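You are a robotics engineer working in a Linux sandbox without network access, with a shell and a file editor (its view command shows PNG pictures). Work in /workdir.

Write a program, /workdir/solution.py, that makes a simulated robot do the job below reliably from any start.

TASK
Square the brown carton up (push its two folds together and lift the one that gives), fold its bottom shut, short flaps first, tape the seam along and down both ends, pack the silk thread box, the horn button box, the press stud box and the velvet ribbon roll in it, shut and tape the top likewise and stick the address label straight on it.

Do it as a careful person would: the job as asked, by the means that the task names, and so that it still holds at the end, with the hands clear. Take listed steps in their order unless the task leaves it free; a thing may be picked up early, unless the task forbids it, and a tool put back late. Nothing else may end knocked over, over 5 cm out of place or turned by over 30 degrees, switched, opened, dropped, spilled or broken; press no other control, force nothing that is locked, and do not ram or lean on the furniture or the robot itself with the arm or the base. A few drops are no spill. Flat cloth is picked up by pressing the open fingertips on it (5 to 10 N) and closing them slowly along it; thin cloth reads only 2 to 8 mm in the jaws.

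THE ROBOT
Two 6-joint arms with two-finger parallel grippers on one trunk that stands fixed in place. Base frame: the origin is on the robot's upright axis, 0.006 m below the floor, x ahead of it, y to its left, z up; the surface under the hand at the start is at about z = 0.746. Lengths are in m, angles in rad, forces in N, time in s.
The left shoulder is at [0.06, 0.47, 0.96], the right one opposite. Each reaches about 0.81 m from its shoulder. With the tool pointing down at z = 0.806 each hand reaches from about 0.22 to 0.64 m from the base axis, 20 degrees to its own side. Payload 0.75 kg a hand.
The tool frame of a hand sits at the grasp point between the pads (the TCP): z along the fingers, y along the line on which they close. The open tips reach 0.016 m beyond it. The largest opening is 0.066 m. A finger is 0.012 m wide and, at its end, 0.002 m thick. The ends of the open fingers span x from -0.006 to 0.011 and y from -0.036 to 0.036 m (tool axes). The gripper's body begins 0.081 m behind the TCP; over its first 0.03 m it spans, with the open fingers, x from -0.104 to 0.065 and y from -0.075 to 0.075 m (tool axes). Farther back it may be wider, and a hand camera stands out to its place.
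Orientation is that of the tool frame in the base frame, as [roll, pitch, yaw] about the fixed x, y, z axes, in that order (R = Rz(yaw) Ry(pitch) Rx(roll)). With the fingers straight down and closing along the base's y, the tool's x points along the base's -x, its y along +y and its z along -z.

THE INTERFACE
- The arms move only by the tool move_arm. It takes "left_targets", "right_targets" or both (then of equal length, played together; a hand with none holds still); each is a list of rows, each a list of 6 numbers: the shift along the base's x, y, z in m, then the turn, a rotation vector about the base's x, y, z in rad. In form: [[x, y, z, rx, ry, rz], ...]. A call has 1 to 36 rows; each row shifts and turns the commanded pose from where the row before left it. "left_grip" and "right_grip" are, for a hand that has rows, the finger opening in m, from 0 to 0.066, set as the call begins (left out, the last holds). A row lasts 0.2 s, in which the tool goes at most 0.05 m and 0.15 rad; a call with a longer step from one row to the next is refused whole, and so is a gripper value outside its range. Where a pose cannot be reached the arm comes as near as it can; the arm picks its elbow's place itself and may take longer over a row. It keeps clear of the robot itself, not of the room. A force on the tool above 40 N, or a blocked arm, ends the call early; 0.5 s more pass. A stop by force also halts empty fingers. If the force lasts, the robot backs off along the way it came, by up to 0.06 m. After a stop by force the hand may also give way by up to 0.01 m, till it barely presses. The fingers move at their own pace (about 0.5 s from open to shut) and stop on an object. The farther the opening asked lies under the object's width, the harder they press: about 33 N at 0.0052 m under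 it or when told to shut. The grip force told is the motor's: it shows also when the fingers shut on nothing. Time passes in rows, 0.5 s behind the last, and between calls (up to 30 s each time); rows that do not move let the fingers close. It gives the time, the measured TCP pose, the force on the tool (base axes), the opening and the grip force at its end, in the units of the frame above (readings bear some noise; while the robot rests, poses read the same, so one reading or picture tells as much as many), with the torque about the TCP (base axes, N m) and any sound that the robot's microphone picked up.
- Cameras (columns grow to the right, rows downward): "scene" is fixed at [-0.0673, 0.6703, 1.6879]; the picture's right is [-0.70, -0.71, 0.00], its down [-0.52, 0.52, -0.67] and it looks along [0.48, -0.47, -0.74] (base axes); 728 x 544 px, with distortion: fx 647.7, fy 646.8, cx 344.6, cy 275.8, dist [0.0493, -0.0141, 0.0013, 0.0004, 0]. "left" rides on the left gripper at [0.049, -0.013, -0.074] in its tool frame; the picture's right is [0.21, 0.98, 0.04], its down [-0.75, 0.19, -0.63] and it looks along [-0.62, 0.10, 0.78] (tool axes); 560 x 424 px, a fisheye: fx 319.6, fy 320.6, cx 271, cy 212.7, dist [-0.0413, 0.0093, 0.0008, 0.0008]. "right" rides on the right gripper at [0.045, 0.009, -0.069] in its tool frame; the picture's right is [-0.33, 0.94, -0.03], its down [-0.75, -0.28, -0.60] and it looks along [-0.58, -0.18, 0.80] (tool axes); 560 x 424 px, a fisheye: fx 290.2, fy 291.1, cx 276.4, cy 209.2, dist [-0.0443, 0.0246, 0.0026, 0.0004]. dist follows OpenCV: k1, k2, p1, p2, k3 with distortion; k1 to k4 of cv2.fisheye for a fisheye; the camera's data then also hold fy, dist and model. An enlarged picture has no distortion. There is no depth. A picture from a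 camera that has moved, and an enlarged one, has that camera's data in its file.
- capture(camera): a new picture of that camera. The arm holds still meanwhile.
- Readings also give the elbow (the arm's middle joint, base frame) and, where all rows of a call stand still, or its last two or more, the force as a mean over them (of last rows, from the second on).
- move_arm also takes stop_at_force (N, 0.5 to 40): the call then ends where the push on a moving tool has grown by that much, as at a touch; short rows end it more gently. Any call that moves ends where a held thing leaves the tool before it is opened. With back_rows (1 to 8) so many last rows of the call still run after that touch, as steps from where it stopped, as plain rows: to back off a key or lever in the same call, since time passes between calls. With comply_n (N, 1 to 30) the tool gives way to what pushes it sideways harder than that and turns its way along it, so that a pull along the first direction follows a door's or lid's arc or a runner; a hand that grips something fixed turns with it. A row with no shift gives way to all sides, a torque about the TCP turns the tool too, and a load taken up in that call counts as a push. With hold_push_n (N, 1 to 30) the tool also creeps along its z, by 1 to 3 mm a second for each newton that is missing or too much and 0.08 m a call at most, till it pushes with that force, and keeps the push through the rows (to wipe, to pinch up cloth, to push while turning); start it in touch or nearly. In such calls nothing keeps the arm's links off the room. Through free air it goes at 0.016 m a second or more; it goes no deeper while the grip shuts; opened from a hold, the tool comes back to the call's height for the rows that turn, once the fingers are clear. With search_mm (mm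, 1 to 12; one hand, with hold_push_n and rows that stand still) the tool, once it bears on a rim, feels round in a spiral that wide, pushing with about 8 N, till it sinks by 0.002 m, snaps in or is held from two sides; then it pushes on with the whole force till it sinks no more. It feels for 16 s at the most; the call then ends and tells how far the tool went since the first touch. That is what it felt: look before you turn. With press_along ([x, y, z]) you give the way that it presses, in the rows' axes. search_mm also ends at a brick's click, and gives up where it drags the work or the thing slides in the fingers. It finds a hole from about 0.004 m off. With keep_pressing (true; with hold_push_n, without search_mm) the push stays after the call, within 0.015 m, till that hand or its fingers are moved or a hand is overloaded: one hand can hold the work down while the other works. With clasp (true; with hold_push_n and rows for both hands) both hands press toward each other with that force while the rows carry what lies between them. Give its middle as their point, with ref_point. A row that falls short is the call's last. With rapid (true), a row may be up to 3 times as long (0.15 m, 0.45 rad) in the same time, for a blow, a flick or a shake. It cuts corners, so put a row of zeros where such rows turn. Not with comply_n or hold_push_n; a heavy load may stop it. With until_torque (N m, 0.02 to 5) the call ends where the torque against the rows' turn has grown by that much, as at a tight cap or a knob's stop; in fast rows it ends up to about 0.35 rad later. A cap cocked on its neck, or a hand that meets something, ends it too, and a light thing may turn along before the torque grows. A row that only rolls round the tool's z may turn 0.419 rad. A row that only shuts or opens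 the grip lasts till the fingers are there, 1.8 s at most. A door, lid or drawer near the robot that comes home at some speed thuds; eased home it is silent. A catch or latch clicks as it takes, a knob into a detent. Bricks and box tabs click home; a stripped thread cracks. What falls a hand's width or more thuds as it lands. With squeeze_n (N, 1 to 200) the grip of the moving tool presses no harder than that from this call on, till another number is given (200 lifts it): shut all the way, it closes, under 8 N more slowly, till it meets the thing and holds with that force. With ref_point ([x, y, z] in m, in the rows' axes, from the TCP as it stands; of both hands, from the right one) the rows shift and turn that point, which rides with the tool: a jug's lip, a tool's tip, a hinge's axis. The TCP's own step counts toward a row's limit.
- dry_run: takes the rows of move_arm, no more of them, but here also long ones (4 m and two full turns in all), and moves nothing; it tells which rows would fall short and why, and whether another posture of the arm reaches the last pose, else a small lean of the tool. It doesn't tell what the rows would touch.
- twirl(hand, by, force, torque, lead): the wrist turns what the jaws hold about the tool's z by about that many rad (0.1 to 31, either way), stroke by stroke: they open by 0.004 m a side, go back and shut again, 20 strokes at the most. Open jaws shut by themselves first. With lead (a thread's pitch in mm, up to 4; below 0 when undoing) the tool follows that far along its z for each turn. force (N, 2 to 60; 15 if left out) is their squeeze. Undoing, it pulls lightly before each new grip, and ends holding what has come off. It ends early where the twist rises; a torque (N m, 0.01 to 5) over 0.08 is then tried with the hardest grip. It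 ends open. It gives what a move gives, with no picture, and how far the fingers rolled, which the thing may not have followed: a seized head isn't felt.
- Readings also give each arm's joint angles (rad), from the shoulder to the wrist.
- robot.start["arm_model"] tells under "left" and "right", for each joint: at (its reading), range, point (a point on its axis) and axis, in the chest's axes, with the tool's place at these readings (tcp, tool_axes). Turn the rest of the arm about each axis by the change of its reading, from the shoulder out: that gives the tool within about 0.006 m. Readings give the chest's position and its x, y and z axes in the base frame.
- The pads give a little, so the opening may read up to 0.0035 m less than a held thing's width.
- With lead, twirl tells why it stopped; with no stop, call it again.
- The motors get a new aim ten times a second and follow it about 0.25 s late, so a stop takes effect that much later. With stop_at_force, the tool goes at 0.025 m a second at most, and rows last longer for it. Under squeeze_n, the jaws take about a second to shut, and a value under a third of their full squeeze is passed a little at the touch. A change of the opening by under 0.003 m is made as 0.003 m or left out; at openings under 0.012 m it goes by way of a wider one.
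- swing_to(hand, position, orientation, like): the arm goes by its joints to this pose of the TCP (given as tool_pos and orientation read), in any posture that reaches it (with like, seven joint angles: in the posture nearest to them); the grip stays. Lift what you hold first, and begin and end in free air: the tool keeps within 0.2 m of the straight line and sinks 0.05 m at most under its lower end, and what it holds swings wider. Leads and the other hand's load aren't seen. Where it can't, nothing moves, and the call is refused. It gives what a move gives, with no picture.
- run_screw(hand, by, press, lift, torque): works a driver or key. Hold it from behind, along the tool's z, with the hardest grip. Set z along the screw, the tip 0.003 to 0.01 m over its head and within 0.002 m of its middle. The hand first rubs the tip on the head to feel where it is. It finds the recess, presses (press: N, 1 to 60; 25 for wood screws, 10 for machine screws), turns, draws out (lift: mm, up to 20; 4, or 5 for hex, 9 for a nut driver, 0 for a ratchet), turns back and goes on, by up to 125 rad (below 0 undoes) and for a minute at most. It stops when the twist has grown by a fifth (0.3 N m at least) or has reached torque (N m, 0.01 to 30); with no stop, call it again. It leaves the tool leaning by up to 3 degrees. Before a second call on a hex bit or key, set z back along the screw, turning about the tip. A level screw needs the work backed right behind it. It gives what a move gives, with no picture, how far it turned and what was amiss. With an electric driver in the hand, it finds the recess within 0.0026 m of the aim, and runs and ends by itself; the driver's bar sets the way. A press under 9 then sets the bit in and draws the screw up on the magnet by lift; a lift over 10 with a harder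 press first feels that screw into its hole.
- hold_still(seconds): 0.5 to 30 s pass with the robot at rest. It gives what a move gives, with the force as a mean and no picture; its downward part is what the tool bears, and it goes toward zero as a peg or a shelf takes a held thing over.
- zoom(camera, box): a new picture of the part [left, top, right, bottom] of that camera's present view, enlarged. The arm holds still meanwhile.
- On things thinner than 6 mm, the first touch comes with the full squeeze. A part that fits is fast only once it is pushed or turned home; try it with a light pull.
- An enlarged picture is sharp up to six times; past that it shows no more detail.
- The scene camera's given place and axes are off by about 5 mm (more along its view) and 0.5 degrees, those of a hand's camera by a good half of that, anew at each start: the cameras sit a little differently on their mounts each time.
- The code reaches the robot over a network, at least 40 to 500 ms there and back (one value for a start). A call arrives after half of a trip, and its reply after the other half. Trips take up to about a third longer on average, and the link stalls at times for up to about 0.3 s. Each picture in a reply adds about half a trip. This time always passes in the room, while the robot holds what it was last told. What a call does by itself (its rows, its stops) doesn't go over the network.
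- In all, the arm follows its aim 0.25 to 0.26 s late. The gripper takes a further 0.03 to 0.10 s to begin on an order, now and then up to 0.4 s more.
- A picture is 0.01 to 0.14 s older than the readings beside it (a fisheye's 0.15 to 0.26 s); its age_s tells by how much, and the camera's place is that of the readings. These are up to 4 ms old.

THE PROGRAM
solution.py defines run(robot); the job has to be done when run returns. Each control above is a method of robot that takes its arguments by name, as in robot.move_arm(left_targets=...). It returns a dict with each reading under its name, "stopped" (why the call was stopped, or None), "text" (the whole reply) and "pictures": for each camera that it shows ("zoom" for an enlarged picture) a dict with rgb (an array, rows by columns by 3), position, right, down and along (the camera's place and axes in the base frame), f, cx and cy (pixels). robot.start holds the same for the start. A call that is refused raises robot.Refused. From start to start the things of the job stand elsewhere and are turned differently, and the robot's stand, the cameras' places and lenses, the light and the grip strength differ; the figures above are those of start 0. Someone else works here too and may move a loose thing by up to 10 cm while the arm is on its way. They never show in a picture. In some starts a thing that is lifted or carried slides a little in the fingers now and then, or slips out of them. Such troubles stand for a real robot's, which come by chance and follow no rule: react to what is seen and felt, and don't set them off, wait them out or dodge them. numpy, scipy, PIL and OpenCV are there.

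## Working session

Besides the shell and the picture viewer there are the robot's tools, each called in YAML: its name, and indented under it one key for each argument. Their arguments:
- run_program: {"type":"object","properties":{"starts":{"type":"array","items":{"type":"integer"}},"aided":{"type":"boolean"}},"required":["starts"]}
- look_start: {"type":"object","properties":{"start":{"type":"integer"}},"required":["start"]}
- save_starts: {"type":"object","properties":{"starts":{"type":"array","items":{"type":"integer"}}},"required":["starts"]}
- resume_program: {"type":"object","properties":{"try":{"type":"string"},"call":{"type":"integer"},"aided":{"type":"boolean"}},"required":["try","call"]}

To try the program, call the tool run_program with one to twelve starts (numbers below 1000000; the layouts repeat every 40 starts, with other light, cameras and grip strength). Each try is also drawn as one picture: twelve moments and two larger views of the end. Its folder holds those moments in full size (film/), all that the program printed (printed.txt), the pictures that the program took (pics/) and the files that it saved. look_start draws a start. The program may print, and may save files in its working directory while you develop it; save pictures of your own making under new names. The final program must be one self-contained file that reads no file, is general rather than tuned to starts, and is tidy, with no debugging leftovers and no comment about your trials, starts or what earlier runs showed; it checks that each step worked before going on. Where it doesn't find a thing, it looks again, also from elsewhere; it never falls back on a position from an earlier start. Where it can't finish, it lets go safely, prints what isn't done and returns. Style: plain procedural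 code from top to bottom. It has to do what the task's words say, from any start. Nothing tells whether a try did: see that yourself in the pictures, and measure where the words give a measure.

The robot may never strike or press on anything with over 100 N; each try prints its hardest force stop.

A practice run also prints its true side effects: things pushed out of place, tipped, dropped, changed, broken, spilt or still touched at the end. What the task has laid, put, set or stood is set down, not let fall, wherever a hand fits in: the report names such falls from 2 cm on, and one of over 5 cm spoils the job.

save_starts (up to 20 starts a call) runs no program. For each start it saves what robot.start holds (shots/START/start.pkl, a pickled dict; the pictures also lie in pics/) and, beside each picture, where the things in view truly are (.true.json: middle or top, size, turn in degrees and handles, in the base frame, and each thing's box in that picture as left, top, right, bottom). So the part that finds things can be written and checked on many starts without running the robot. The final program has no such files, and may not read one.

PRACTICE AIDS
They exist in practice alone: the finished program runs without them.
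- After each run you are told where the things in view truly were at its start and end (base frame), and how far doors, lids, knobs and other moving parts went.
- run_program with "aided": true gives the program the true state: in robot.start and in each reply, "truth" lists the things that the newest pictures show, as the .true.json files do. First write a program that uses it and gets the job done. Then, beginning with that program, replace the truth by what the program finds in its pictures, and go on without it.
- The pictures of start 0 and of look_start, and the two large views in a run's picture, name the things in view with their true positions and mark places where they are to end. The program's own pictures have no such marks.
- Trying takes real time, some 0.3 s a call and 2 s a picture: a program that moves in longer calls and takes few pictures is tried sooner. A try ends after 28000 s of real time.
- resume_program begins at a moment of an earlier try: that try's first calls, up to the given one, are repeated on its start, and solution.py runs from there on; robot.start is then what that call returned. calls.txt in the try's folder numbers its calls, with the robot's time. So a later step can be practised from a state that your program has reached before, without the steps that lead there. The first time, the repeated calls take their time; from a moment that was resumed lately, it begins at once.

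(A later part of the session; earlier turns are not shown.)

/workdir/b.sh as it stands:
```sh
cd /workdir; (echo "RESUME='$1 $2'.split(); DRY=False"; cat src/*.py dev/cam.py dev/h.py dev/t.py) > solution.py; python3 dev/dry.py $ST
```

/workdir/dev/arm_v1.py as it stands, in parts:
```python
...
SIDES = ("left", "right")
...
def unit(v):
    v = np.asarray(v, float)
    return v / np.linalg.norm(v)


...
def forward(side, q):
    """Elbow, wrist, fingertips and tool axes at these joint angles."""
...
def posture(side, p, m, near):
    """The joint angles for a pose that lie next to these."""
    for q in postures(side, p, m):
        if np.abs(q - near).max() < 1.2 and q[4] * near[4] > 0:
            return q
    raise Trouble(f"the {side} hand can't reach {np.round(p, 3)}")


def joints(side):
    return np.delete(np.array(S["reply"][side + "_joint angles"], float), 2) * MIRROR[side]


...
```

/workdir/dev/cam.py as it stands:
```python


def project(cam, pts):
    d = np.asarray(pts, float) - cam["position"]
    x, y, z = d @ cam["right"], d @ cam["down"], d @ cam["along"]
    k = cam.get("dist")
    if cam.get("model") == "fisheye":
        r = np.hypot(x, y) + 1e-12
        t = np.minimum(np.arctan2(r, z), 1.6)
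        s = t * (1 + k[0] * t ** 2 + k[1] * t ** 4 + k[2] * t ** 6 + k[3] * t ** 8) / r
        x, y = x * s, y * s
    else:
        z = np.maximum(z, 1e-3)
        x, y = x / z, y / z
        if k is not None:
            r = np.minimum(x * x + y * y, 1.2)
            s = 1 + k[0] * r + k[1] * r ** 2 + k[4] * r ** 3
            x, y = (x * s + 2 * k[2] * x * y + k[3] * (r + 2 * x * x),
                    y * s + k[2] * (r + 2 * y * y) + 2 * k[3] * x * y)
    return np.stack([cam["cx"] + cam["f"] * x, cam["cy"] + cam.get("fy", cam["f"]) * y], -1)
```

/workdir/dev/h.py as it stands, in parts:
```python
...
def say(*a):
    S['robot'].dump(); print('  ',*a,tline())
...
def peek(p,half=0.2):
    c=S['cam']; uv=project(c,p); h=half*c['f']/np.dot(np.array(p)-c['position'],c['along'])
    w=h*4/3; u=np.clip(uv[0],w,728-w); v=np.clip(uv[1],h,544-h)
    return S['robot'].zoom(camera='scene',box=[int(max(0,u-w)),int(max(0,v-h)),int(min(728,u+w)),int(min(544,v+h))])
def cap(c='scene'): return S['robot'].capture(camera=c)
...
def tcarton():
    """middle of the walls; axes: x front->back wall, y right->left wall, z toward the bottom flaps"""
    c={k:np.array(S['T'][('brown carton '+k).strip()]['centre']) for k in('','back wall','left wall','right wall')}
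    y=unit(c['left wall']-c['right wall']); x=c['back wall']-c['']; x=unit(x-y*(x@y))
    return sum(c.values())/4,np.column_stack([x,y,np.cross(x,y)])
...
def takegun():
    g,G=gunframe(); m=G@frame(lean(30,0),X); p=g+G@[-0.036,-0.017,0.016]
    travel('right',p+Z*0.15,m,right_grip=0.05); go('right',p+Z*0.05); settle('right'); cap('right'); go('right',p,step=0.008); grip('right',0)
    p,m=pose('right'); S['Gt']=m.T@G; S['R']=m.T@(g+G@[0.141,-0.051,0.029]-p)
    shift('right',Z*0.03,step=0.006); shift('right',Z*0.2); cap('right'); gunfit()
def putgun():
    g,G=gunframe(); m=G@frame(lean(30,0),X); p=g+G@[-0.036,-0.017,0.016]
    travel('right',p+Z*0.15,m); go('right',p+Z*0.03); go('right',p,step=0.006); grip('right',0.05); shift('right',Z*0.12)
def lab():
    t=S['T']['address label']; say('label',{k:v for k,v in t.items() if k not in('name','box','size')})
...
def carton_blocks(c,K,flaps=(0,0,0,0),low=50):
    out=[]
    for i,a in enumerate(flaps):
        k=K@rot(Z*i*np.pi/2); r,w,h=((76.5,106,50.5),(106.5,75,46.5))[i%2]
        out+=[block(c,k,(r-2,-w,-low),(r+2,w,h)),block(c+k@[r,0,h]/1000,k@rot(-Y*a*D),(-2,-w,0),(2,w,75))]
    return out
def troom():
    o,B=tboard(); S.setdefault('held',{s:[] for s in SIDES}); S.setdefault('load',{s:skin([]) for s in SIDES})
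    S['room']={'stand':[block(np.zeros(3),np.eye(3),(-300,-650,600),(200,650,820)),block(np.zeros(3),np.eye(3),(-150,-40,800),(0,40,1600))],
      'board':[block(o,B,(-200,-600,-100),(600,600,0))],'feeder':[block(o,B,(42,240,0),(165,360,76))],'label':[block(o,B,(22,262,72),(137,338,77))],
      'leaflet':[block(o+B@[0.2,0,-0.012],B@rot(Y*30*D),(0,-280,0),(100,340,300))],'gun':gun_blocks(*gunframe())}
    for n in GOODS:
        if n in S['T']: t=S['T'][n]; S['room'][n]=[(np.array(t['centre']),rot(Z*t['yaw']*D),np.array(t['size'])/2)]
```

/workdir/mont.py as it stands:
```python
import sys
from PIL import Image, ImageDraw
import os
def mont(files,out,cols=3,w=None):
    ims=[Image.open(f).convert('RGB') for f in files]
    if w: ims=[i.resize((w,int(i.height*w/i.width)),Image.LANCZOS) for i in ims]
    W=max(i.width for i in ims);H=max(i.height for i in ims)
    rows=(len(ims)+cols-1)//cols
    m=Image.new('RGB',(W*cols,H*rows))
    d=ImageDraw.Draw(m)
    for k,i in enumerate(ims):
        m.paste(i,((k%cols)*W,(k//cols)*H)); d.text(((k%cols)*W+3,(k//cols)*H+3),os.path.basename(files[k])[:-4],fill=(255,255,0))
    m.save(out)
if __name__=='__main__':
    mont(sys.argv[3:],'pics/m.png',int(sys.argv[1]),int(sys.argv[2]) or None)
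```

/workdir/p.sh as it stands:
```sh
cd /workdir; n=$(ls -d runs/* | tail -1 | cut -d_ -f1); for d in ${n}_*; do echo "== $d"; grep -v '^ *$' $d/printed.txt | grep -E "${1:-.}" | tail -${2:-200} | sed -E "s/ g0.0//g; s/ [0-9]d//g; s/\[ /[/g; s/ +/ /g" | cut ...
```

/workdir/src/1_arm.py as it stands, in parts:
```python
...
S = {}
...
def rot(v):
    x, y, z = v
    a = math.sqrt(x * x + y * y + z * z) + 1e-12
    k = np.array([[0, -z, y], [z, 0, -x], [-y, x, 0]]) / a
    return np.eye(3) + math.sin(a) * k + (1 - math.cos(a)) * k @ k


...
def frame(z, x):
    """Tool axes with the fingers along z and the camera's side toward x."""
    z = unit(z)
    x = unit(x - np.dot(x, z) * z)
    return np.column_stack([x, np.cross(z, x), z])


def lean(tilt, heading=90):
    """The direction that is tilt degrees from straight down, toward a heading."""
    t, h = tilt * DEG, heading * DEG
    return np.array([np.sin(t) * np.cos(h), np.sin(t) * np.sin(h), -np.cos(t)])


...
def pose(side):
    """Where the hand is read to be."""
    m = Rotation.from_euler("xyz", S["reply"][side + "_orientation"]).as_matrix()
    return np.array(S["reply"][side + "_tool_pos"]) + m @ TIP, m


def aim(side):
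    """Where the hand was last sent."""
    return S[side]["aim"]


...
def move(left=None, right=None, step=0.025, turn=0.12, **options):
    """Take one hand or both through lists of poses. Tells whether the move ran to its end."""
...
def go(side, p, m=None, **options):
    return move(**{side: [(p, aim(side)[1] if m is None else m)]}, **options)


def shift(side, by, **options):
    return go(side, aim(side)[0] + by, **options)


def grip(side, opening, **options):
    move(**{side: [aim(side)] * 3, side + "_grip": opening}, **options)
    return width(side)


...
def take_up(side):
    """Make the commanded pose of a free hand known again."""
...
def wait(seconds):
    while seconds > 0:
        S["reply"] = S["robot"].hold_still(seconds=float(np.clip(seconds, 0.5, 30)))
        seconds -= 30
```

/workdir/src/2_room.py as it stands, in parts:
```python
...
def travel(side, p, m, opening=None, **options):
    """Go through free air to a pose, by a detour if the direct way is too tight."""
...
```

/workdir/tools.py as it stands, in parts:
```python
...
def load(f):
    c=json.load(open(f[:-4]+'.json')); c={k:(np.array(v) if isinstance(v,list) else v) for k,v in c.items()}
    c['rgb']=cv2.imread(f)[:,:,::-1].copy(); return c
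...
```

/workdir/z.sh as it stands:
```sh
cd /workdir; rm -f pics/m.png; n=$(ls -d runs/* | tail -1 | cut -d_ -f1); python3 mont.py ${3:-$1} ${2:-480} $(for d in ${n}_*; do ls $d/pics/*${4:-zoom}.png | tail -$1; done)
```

View /workdir/pics/m.png

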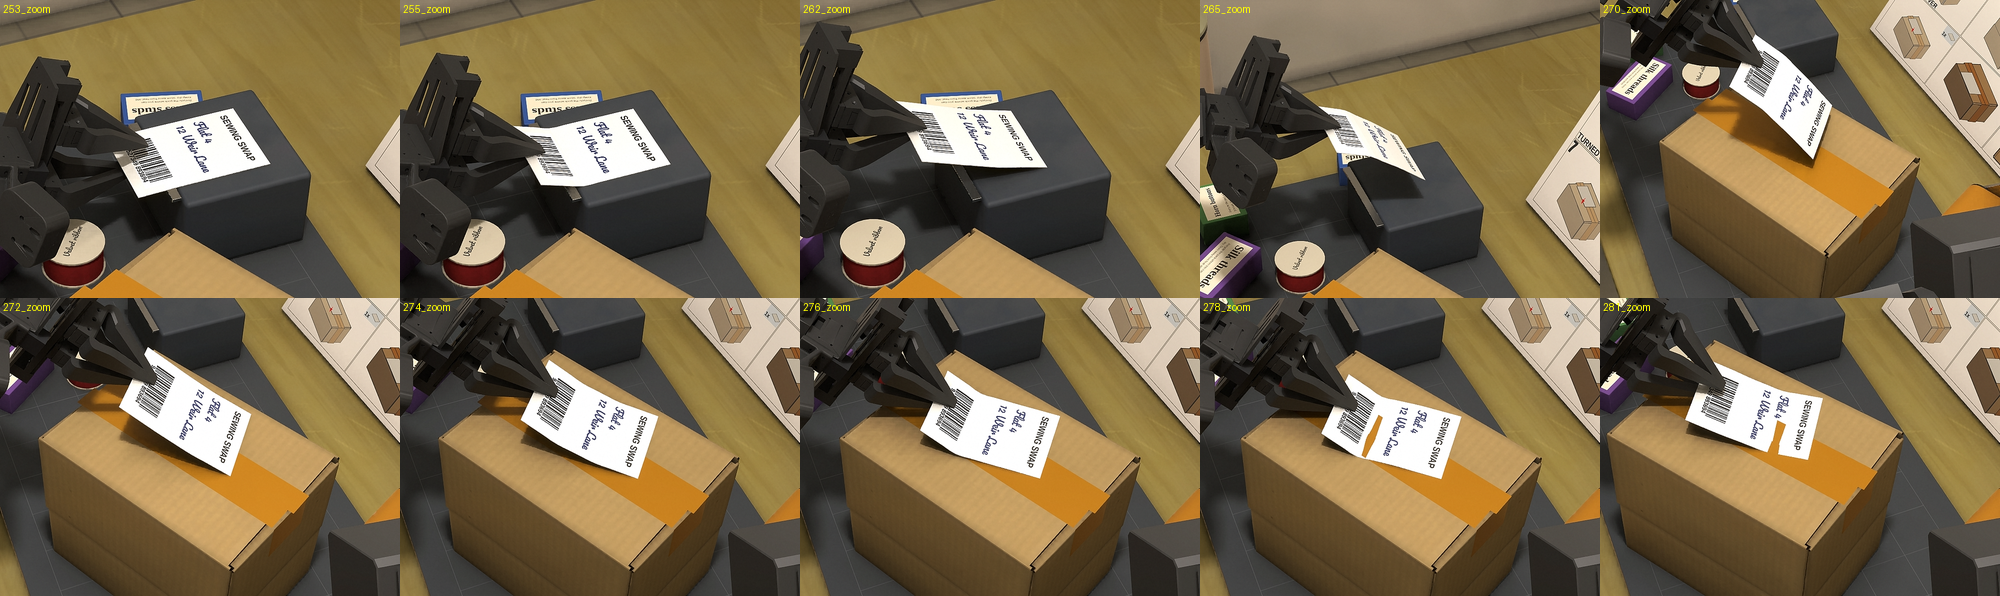

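```bash
cd /workdir && sed -i 's/,right_grip=0.05); go/,0.05); go/' dev/h.py && cat > dev/t.py <<'E'
def main(robot):
    cap(); troom(); c,K=tcarton(); K=rot(Z*26*D); top=c+Z*0.0525; S['room']['carton']=carton_blocks(c,K,(90,)*4,126)
    putgun(); L=np.array([0.428,-0.144,0.922]); u=lean(90,-42); z2=aim('left')[1][:,2]
    m=frame(lean(15,110),-u); m=frame(lean(15,110),-X)
    travel('right',L+Z*0.05+u*0.01,m,0.0); go('right',L+Z*0.004+u*0.01,step=0.01)
    move(right=[aim('right')]*12,hold_push_n=8,press_along=[0,0,-1],keep_pressing=True); say(S['reply']['text'][:300].split('left_tool')[0]); lab(); peek(top,0.13)
    grip('left',0.012); lab(); print(pose('right')[0],S['reply']['right_contact_force'])
    for i in range(3): shift('left',-u*0.012+Z*0.002,step=0.004); lab(); print(pose('right')[0],S['reply']['right_contact_force'])
    peek(top,0.13); shift('left',-z2*0.1); lab(); shift('right',Z*0.02,step=0.006); shift('right',Z*0.03); take_up('right'); lab(); peek(top,0.13)
    for s in(-0.02,-0.045,0.045):
        move(right=[(L+u*s+Z*h,m) for h in(0.04,-0.012)],step=0.01); lab(); shift('right',Z*0.05); lab()
    shift('right',Z*0.05-Y*0.15); peek(top,0.13); wait(20); cap(); lab()
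E
sh b.sh 058_start9 224
```

```text
END 255 652
```

resume_program:
  try: "058_start9"
  call: 224
  aided: true

```text
start 9: the program ran to its end; ended at 673 s after 31 calls; force stops 0; side effects: none; picture: runs/059_start9/film.png
truly, at the start (base frame, m): brown carton middle [0.449, -0.078, 0.745], turned -93.0 degrees; silk thread box middle [0.343, 0.147, 0.76], turned -145.0 degrees; brown carton inside top [0.405, -0.076, 0.821], turned -93.0 degrees; horn button box middle [0.376, 0.245, 0.759], turned 87.0 degrees; press stud box middle [0.566, 0.259, 0.757], turned 161.0 degrees; velvet ribbon roll middle [0.427, 0.128, 0.757], turned 50.0 degrees; address label middle [0.535, 0.143, 0.818], turned -93.0 degrees; label feeder middle [0.561, 0.142, 0.78], turned -93.0 degrees; brown carton front bottom flap middle [0.361, -0.074, 0.745], turned to 0.0 degrees (shut 90.0, open 0.0); brown carton left bottom flap middle [0.366, -0.044, 0.751], turned to 0.0 degrees (shut 90.0, open 0.0); brown carton back bottom flap middle [0.353, -0.223, 0.754], turned to 0.0 degrees (shut 90.0, open 0.0); brown carton left wall middle [0.451, -0.048, 0.751], turned to 2.0 degrees (shut 90.0, open 0.0); brown carton right bottom flap middle [0.356, -0.254, 0.747], turned to -0.0 degrees (shut 90.0, open 0.0); black project board middle [0.441, -0.153, 0.737], turned -93.0 degrees; brown carton back wall middle [0.442, -0.228, 0.754], turned to 178.0 degrees (shut 90.0, open 0.0); brown carton right wall middle [0.44, -0.258, 0.747], turned to 2.0 degrees (shut 90.0, open 0.0)
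truly, at the end (base frame, m): brown carton middle [0.351, -0.189, 0.869], turned -64.0 degrees; silk thread box middle [0.343, 0.147, 0.76], turned -145.0 degrees; brown carton inside top [0.42, -0.155, 0.914], turned -64.0 degrees; horn button box middle [0.376, 0.245, 0.759], turned 87.0 degrees; press stud box middle [0.567, 0.259, 0.757], turned 161.0 degrees; velvet ribbon roll middle [0.427, 0.128, 0.757], turned 50.0 degrees; address label middle [0.429, -0.141, 0.922], turned -132.0 degrees; brown carton left bottom flap middle [0.39, -0.097, 0.916], turned to 90.0 degrees (shut 90.0, open 0.0); brown carton left wall middle [0.374, -0.062, 0.869], turned to 87.7 degrees (shut 90.0, open 0.0); brown carton right bottom flap middle [0.453, -0.219, 0.916], turned to 90.0 degrees (shut 90.0, open 0.0); brown carton right wall middle [0.468, -0.254, 0.869], turned to 87.7 degrees (shut 90.0, open 0.0); brown carton front bottom flap middle [0.385, -0.172, 0.92], turned to 90.2 degrees (shut 90.0, open 0.0); brown carton back bottom flap middle [0.457, -0.143, 0.92], turned to 90.3 degrees (shut 90.0, open 0.0); brown carton left top flap middle [0.374, -0.062, 0.785], turned to 0.0 degrees (shut 90.0, open 0.0); brown carton back wall middle [0.491, -0.126, 0.869], turned to 92.3 degrees (shut 90.0, open 0.0); brown carton right top flap middle [0.468, -0.254, 0.785], turned to -0.0 degrees (shut 90.0, open 0.0)
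truly, parts that move: brown carton front bottom flap turns from 90 (shut) to 0 (open) degrees: 0 at the start, 0 to 90.2 on the way, 90.2 at the end; brown carton left bottom flap turns from 90 (shut) to 0 (open) degrees: 0 at the start, 0 to 90 on the way, 90 at the end; brown carton back bottom flap turns from 90 (shut) to 0 (open) degrees: 0 at the start, 0 to 90.3 on the way, 90.3 at the end; brown carton left wall turns from 90 (shut) to 0 (open) degrees: 2 at the start, 2 to 87.8 on the way, 87.7 at the end; brown carton right bottom flap turns from 90 (shut) to 0 (open) degrees: -0 at the start, -0 to 90 on the way, 90 at the end; brown carton back wall turns from 90 (shut) to 0 (open) degrees: 178 at the start, 92.2 to 178 on the way, 92.3 at the end; brown carton right wall turns from 90 (shut) to 0 (open) degrees: 2 at the start, 2 to 87.8 on the way, 87.7 at the end; brown carton left top flap turns from 90 (shut) to 0 (open) degrees: 0 at the start, 0 to 0 on the way, 0 at the end
```

```bash
cd /workdir && sh p.sh | uniq | sed "s/'centre': //; s/'foot_top_z'://" && sh z.sh 4 500 4
```

```text
== runs/059_start9
226 R[419 -490 931] e[-107 -71 -212] 153d F[8 -2 -5] g21.6 
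227 R[393 -496 904] e[-5 -1 -5] F[7 -2 -5] g21.6 
228 R[394 -497 788] e[-3 -2 -1] F[1 0 -1] g21.6 
229 R[396 -496 761] e[-2 -1 2] F[-4 2 5] g21.6 
230 R[397 -497 761] e[0 -1 2] F[-1 -1 0] g49.7 
231 R[396 -496 877] e[-1 0 -2] F[0 1 -5] g49.7 | W87.7 c[348,-191,869] y-64 t90 BB=90 FB=90 LB=90 RB=90 
232 R[435 -152 973] e[0 -1 1] F[-8 -6 -3] 
233 R[433 -152 927] e[-3 -1 1] F[2 1 4] 
234 R[434 -151 920] e[-2 0 -6] F[1 -1 9] | W87.7 c[349,-191,869] y-64 t90 BB=90 FB=90 LB=90 RB=90 
 time: 625.9
 label {[0.429, -0.144, 0.931], 'yaw': -132.0, 'tilt': 0,  [0.922, 0.941]} 
236 L[397 -120 934] e[-1 0 4] F[0 0 -1] g12.2 | W87.7 c[349,-190,869] y-64 t90 BB=90 FB=90 LB=90 RB=90 
 label {[0.428, -0.143, 0.928], 'yaw': -132.0, 'tilt': 0,  [0.922, 0.934]} 
[0.4335 -0.1504 0.9196] [5.7, 2.7, 10.9]
237 L[389 -110 932] e[0 1 0] F[4 -10 -2] g11.9 
 label {[0.427, -0.142, 0.925], 'yaw': -132.0, 'tilt': 0,  [0.922, 0.928]} 
[0.4335 -0.1504 0.9196] [4.3, 2.6, 10.9]
238 L[383 -101 932] e[3 3 -2] F[8 -10 -2] g11.9 
 label {[0.427, -0.142, 0.924], 'yaw': -132.0, 'tilt': 0,  [0.922, 0.926]} 
[0.4335 -0.1503 0.9196] [3.6, 1.5, 11.5]
239 L[372 -95 932] e[0 1 -4] F[4 -10 -2] g12.2 
 label {[0.427, -0.142, 0.923], 'yaw': -132.0, 'tilt': 0,  [0.922, 0.925]} 
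[0.4335 -0.1503 0.9196] [3.7, 0.5, 10.3]
241 L[307 -38 980] e[0 0 -5] F[3 -8 -2] g12.2 
 label {[0.427, -0.142, 0.923], 'yaw': -132.0, 'tilt': 0,  [0.922, 0.925]} 
242 R[432 -152 938] e[-4 -1 -8] F[0 1 -5] | W87.7 c[349,-191,869] y-64 t90 BB=90 FB=90 LB=90 RB=90 
243 R[432 -151 968] e[-3 -1 -8] F[0 0 -4] 
244 R[432 -152 966] e[0 0 -2] F[0 0 2] 
 label {[0.427, -0.142, 0.923], 'yaw': -132.0, 'tilt': 0,  [0.922, 0.924]} 
246 R[415 -128 920] e[2 2 10] F[6 2 18] | W87.7 c[351,-189,869] y-64 t90 BB=90 BT=3 FB=90 LB=90 RB=90 
 label {[0.429, -0.141, 0.923], 'yaw': -132.0, 'tilt': 0,  [0.922, 0.924]} 
247 R[415 -128 960] e[1 3 0] F[0 0 -4] | W87.7 c[350,-190,869] y-64 t90 BB=90 FB=90 LB=90 RB=90 
 label {[0.428, -0.141, 0.923], 'yaw': -132.0, 'tilt': 0,  [0.922, 0.924]} 
248 R[397 -110 920] e[2 4 10] F[5 2 18] | W87.7 c[353,-188,869] y-64 t90 BB=90 FB=90 FT=-3 LB=90 RB=90 
 label {[0.431, -0.14, 0.922], 'yaw': -132.0, 'tilt': 0,  [0.921, 0.922]} 
249 R[395 -113 961] e[1 1 1] F[0 0 -4] | W87.7 c[350,-190,869] y-64 t90 BB=90 FB=90 LB=90 RB=90 
 label {[0.428, -0.141, 0.922], 'yaw': -132.0, 'tilt': 0,  [0.922, 0.922]} 
250 R[464 -174 920] e[3 0 10] F[2 0 15] | W87.7 c[353,-188,869] y-64 t90 BB=90 BT=4 FB=90 LB=90 RB=90 
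 label {[0.431, -0.14, 0.922], 'yaw': -132.0, 'tilt': 0,  [0.922, 0.922]} 
251 R[463 -177 960] e[2 -3 0] F[0 0 -5] | W87.7 c[351,-189,869] y-64 t90 BB=90 FB=90 LB=90 RB=90 
 label {[0.429, -0.141, 0.922], 'yaw': -132.0, 'tilt': 0,  [0.922, 0.922]} 
252 R[461 -328 1009] e[0 -4 -1] F[9 2 1] 
 label {[0.429, -0.141, 0.922], 'yaw': -132.0, 'tilt': 0,  [0.922, 0.922]} 
END 255 672
```

View /workdir/pics/m.png

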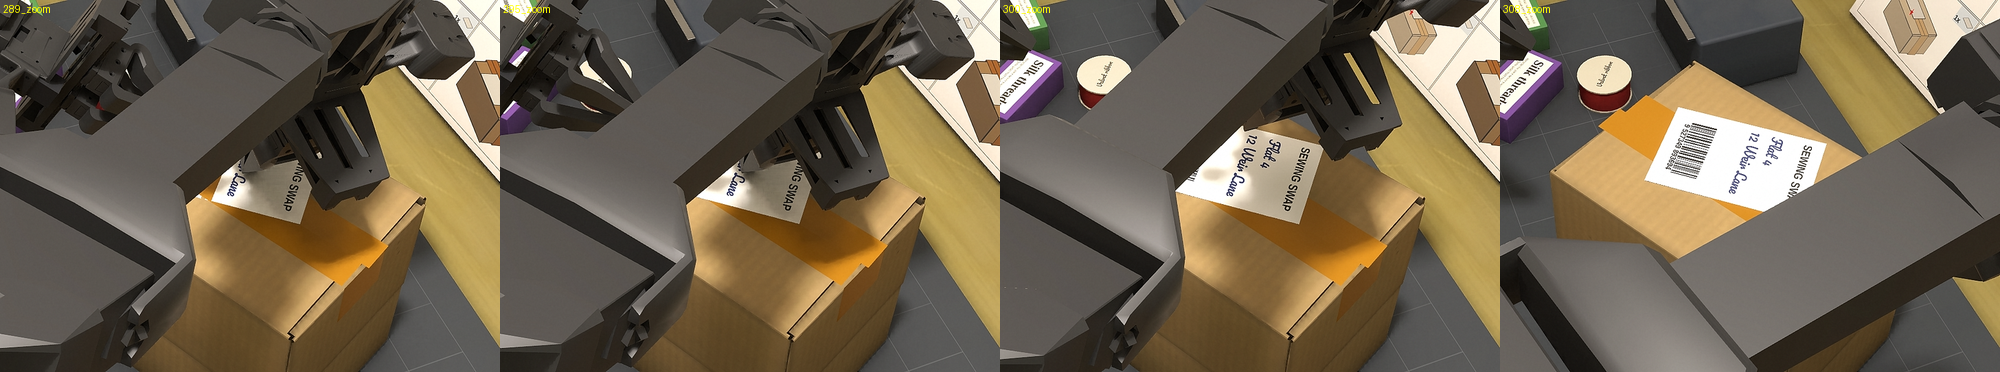

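```bash
cd /workdir && cat > /tmp/kp.py <<'E'
import pickle,glob
exec(open('/workdir/dev/arm_v1.py').read())
np.set_printoptions(precision=2,suppress=True,linewidth=200)
def jac(side,q):
    return np.array([(forward(side,q+d*1e-6)[2]-forward(side,q)[2])/1e-6 for d in np.eye(6)]).T
for fn,rng in (('033_start9',range(8,22)),('033_start7',range(8,20)),('050_start9',range(199,210)),('059_start9',(246,248,250))):
    f=open(f'/workdir/runs/{fn}/state.pkl','rb'); last=None
    while True:
        try: i,d=pickle.load(f)
        except Exception: break
        if i==last or i not in rng: continue
        last=i; S.update(d); r=d['reply']; o=''
        for side in SIDES:
            q=joints(side)
            try: qa=posture(side,*d[side]['sent'],q); qm=posture(side,*pose(side),q)
            except Trouble: continue
            if np.linalg.norm(aim(side)[0]-pose(side)[0])<0.006: continue
            dirn=-Z if fn[:3]=='059' else unit((pose('left')[0]-pose('right')[0]))*(1 if side=='right' else -1)
            o+=f" {side[0]} dq{((qa-qm)*1000).round().astype(int)[:5]} lever{(jac(side,qm).T@dirn)[:5]} F{np.round(r[side+'_contact_force']).astype(int)}"
        if o: print(fn[:3],i,' '.join(o.split()))
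E
python3 /tmp/kp.py
```

```text
033 12 l dq[-14 8 -5 -51 -18] lever[-0.4 -0.14 -0.24 -0.12 -0.08] F[2 6 5] r dq[ 13 35 -32 28 13] lever[ 0.34 -0.04 -0.08 0.1 0.09] F[ -6 -10 4]
033 13 l dq[-34 9 -6 -55 -24] lever[-0.39 -0.14 -0.24 -0.12 -0.08] F[-1 16 12] r dq[ 37 30 -30 38 18] lever[ 0.35 -0.04 -0.08 0.1 0.09] F[ -6 -19 5]
033 14 l dq[-28 9 -4 -59 -23] lever[-0.39 -0.16 -0.25 -0.12 -0.09] F[ 1 14 12] r dq[ 29 -2 -16 49 25] lever[ 0.35 -0.02 -0.07 0.1 0.08] F[ 5 -14 -5]
033 15 l dq[-16 7 -2 -65 -17] lever[-0.39 -0.18 -0.26 -0.13 -0.09] F[-6 16 6] r dq[ 13 -2 -15 40 28] lever[ 0.35 -0.01 -0.07 0.11 0.07] F[ 5 -10 -5]
033 16 l dq[ -9 7 -4 -61 -14] lever[-0.39 -0.23 -0.28 -0.13 -0.09] F[0 8 2] r dq[ 18 -7 -17 43 9] lever[ 0.34 0.03 -0.05 0.12 0.05] F[ -1 -10 -5]
033 17 l dq[ -7 7 -3 -52 -14] lever[-0.38 -0.29 -0.31 -0.14 -0.09] F[-2 7 1]
033 18 l dq[ -4 7 -5 -49 -13] lever[-0.36 -0.36 -0.34 -0.14 -0.09] F[1 2 1]
033 19 l dq[ -4 7 -5 -49 -13] lever[-0.36 -0.36 -0.34 -0.14 -0.09] F[1 2 1]
033 12 l dq[-18 9 -18 -40 -8] lever[-0.44 -0.13 -0.21 -0.14 -0.08] F[-4 13 6] r dq[ 16 32 -25 37 13] lever[ 0.34 -0.03 -0.07 0.1 0.09] F[ -5 -12 4]
033 13 l dq[-38 8 -15 -51 -14] lever[-0.44 -0.13 -0.2 -0.14 -0.09] F[-3 20 10] r dq[ 37 31 -27 51 15] lever[ 0.34 -0.03 -0.07 0.1 0.09] F[ -8 -21 4]
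033 14 l dq[-34 7 -13 -53 -13] lever[-0.44 -0.15 -0.22 -0.14 -0.09] F[-1 17 10] r dq[ 31 -6 -20 52 19] lever[ 0.34 -0.02 -0.07 0.11 0.07] F[ -3 -18 -6]
033 15 l dq[-21 6 -12 -59 -2] lever[-0.44 -0.18 -0.23 -0.14 -0.09] F[6 8 7] r dq[ 17 -5 -16 47 11] lever[ 0.34 0. -0.06 0.11 0.06] F[ -2 -11 -5]
033 16 l dq[ -9 7 -13 -56 -2] lever[-0.43 -0.23 -0.26 -0.15 -0.09] F[-3 11 4] r dq[ 7 -6 -12 39 9] lever[ 0.33 0.04 -0.04 0.12 0.04] F[-2 -7 -5]
033 17 l dq[ -4 8 -16 -49 0] lever[-0.42 -0.29 -0.29 -0.15 -0.09] F[-4 8 1] r dq[ 3 -7 -9 36 1] lever[ 0.32 0.08 -0.02 0.12 0.02] F[ 0 -4 -4]
033 18 l dq[ -2 8 -15 -46 -2] lever[-0.4 -0.37 -0.32 -0.15 -0.09] F[-3 6 0] r dq[-2 -8 -8 37 -2] lever[ 0.31 0.14 0. 0.11 -0.01] F[ 1 -2 -4]
033 19 l dq[ -2 8 -15 -46 -2] lever[-0.4 -0.37 -0.32 -0.15 -0.09] F[-3 6 0] r dq[-2 -8 -8 37 -2] lever[ 0.31 0.14 0. 0.11 -0.01] F[ 1 -2 -4]
050 200 r dq[ 22 -43 4 14 -5] lever[0.44 0.03 0.08 0.04 0.04] F[12 -9 -5]
050 201 l dq[ -5 -49 -7 -3 -3] lever[-0.08 -0.1 -0.31 -0.01 0.07] F[ 3 -1 -8] r dq[ 18 -43 1 11 2] lever[0.44 0.04 0.08 0.03 0.03] F[ 9 -4 -5]
050 202 l dq[ -4 -49 -7 -1 0] lever[-0.08 -0.1 -0.31 -0.01 0.07] F[ 3 -2 -8] r dq[ 18 -42 0 11 2] lever[0.44 0.04 0.08 0.03 0.03] F[10 -5 -4]
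050 203 r dq[ 26 4 -18 6 -2] lever[0.45 0.03 0.09 0.03 0.04] F[ -3 -11 4]
050 204 r dq[ 47 -43 10 17 -3] lever[0.45 0.03 0.09 0.03 0.05] F[ 16 -18 -5]
050 205 l dq[ -9 -60 -9 -5 5] lever[-0.08 -0.14 -0.33 -0.01 0.08] F[ 1 4 -10] r dq[ 40 -39 -1 9 8] lever[0.45 0.06 0.09 0.02 0.03] F[ 12 -11 -4]
050 206 l dq[ -9 -59 -9 -6 9] lever[-0.08 -0.14 -0.33 -0.01 0.08] F[ 0 4 -9] r dq[ 40 -39 -2 8 8] lever[0.45 0.06 0.09 0.02 0.03] F[ 13 -12 -3]
050 207 r dq[ 48 3 -11 9 -7] lever[0.45 0.03 0.09 0.03 0.05] F[ 2 -19 6]
050 209 l dq[-14 -50 -26 -17 6] lever[-0.07 -0.15 -0.33 -0.01 0.08] F[ -6 18 -11] r dq[ 64 -23 13 11 8] lever[0.45 0.06 0.11 0.01 0.04] F[ 15 -20 -1]
059 246 r dq[ 6 11 7 -6 -3] lever[ 0. 0.49 0.31 -0.05 0.02] F[ 6 2 18]
059 248 r dq[ 3 5 19 -2 -10] lever[-0. 0.49 0.31 -0.05 0.02] F[ 5 2 18]
059 250 r dq[ 3 13 3 -6 0] lever[ 0. 0.5 0.3 -0.06 0.01] F[ 2 0 15]
```

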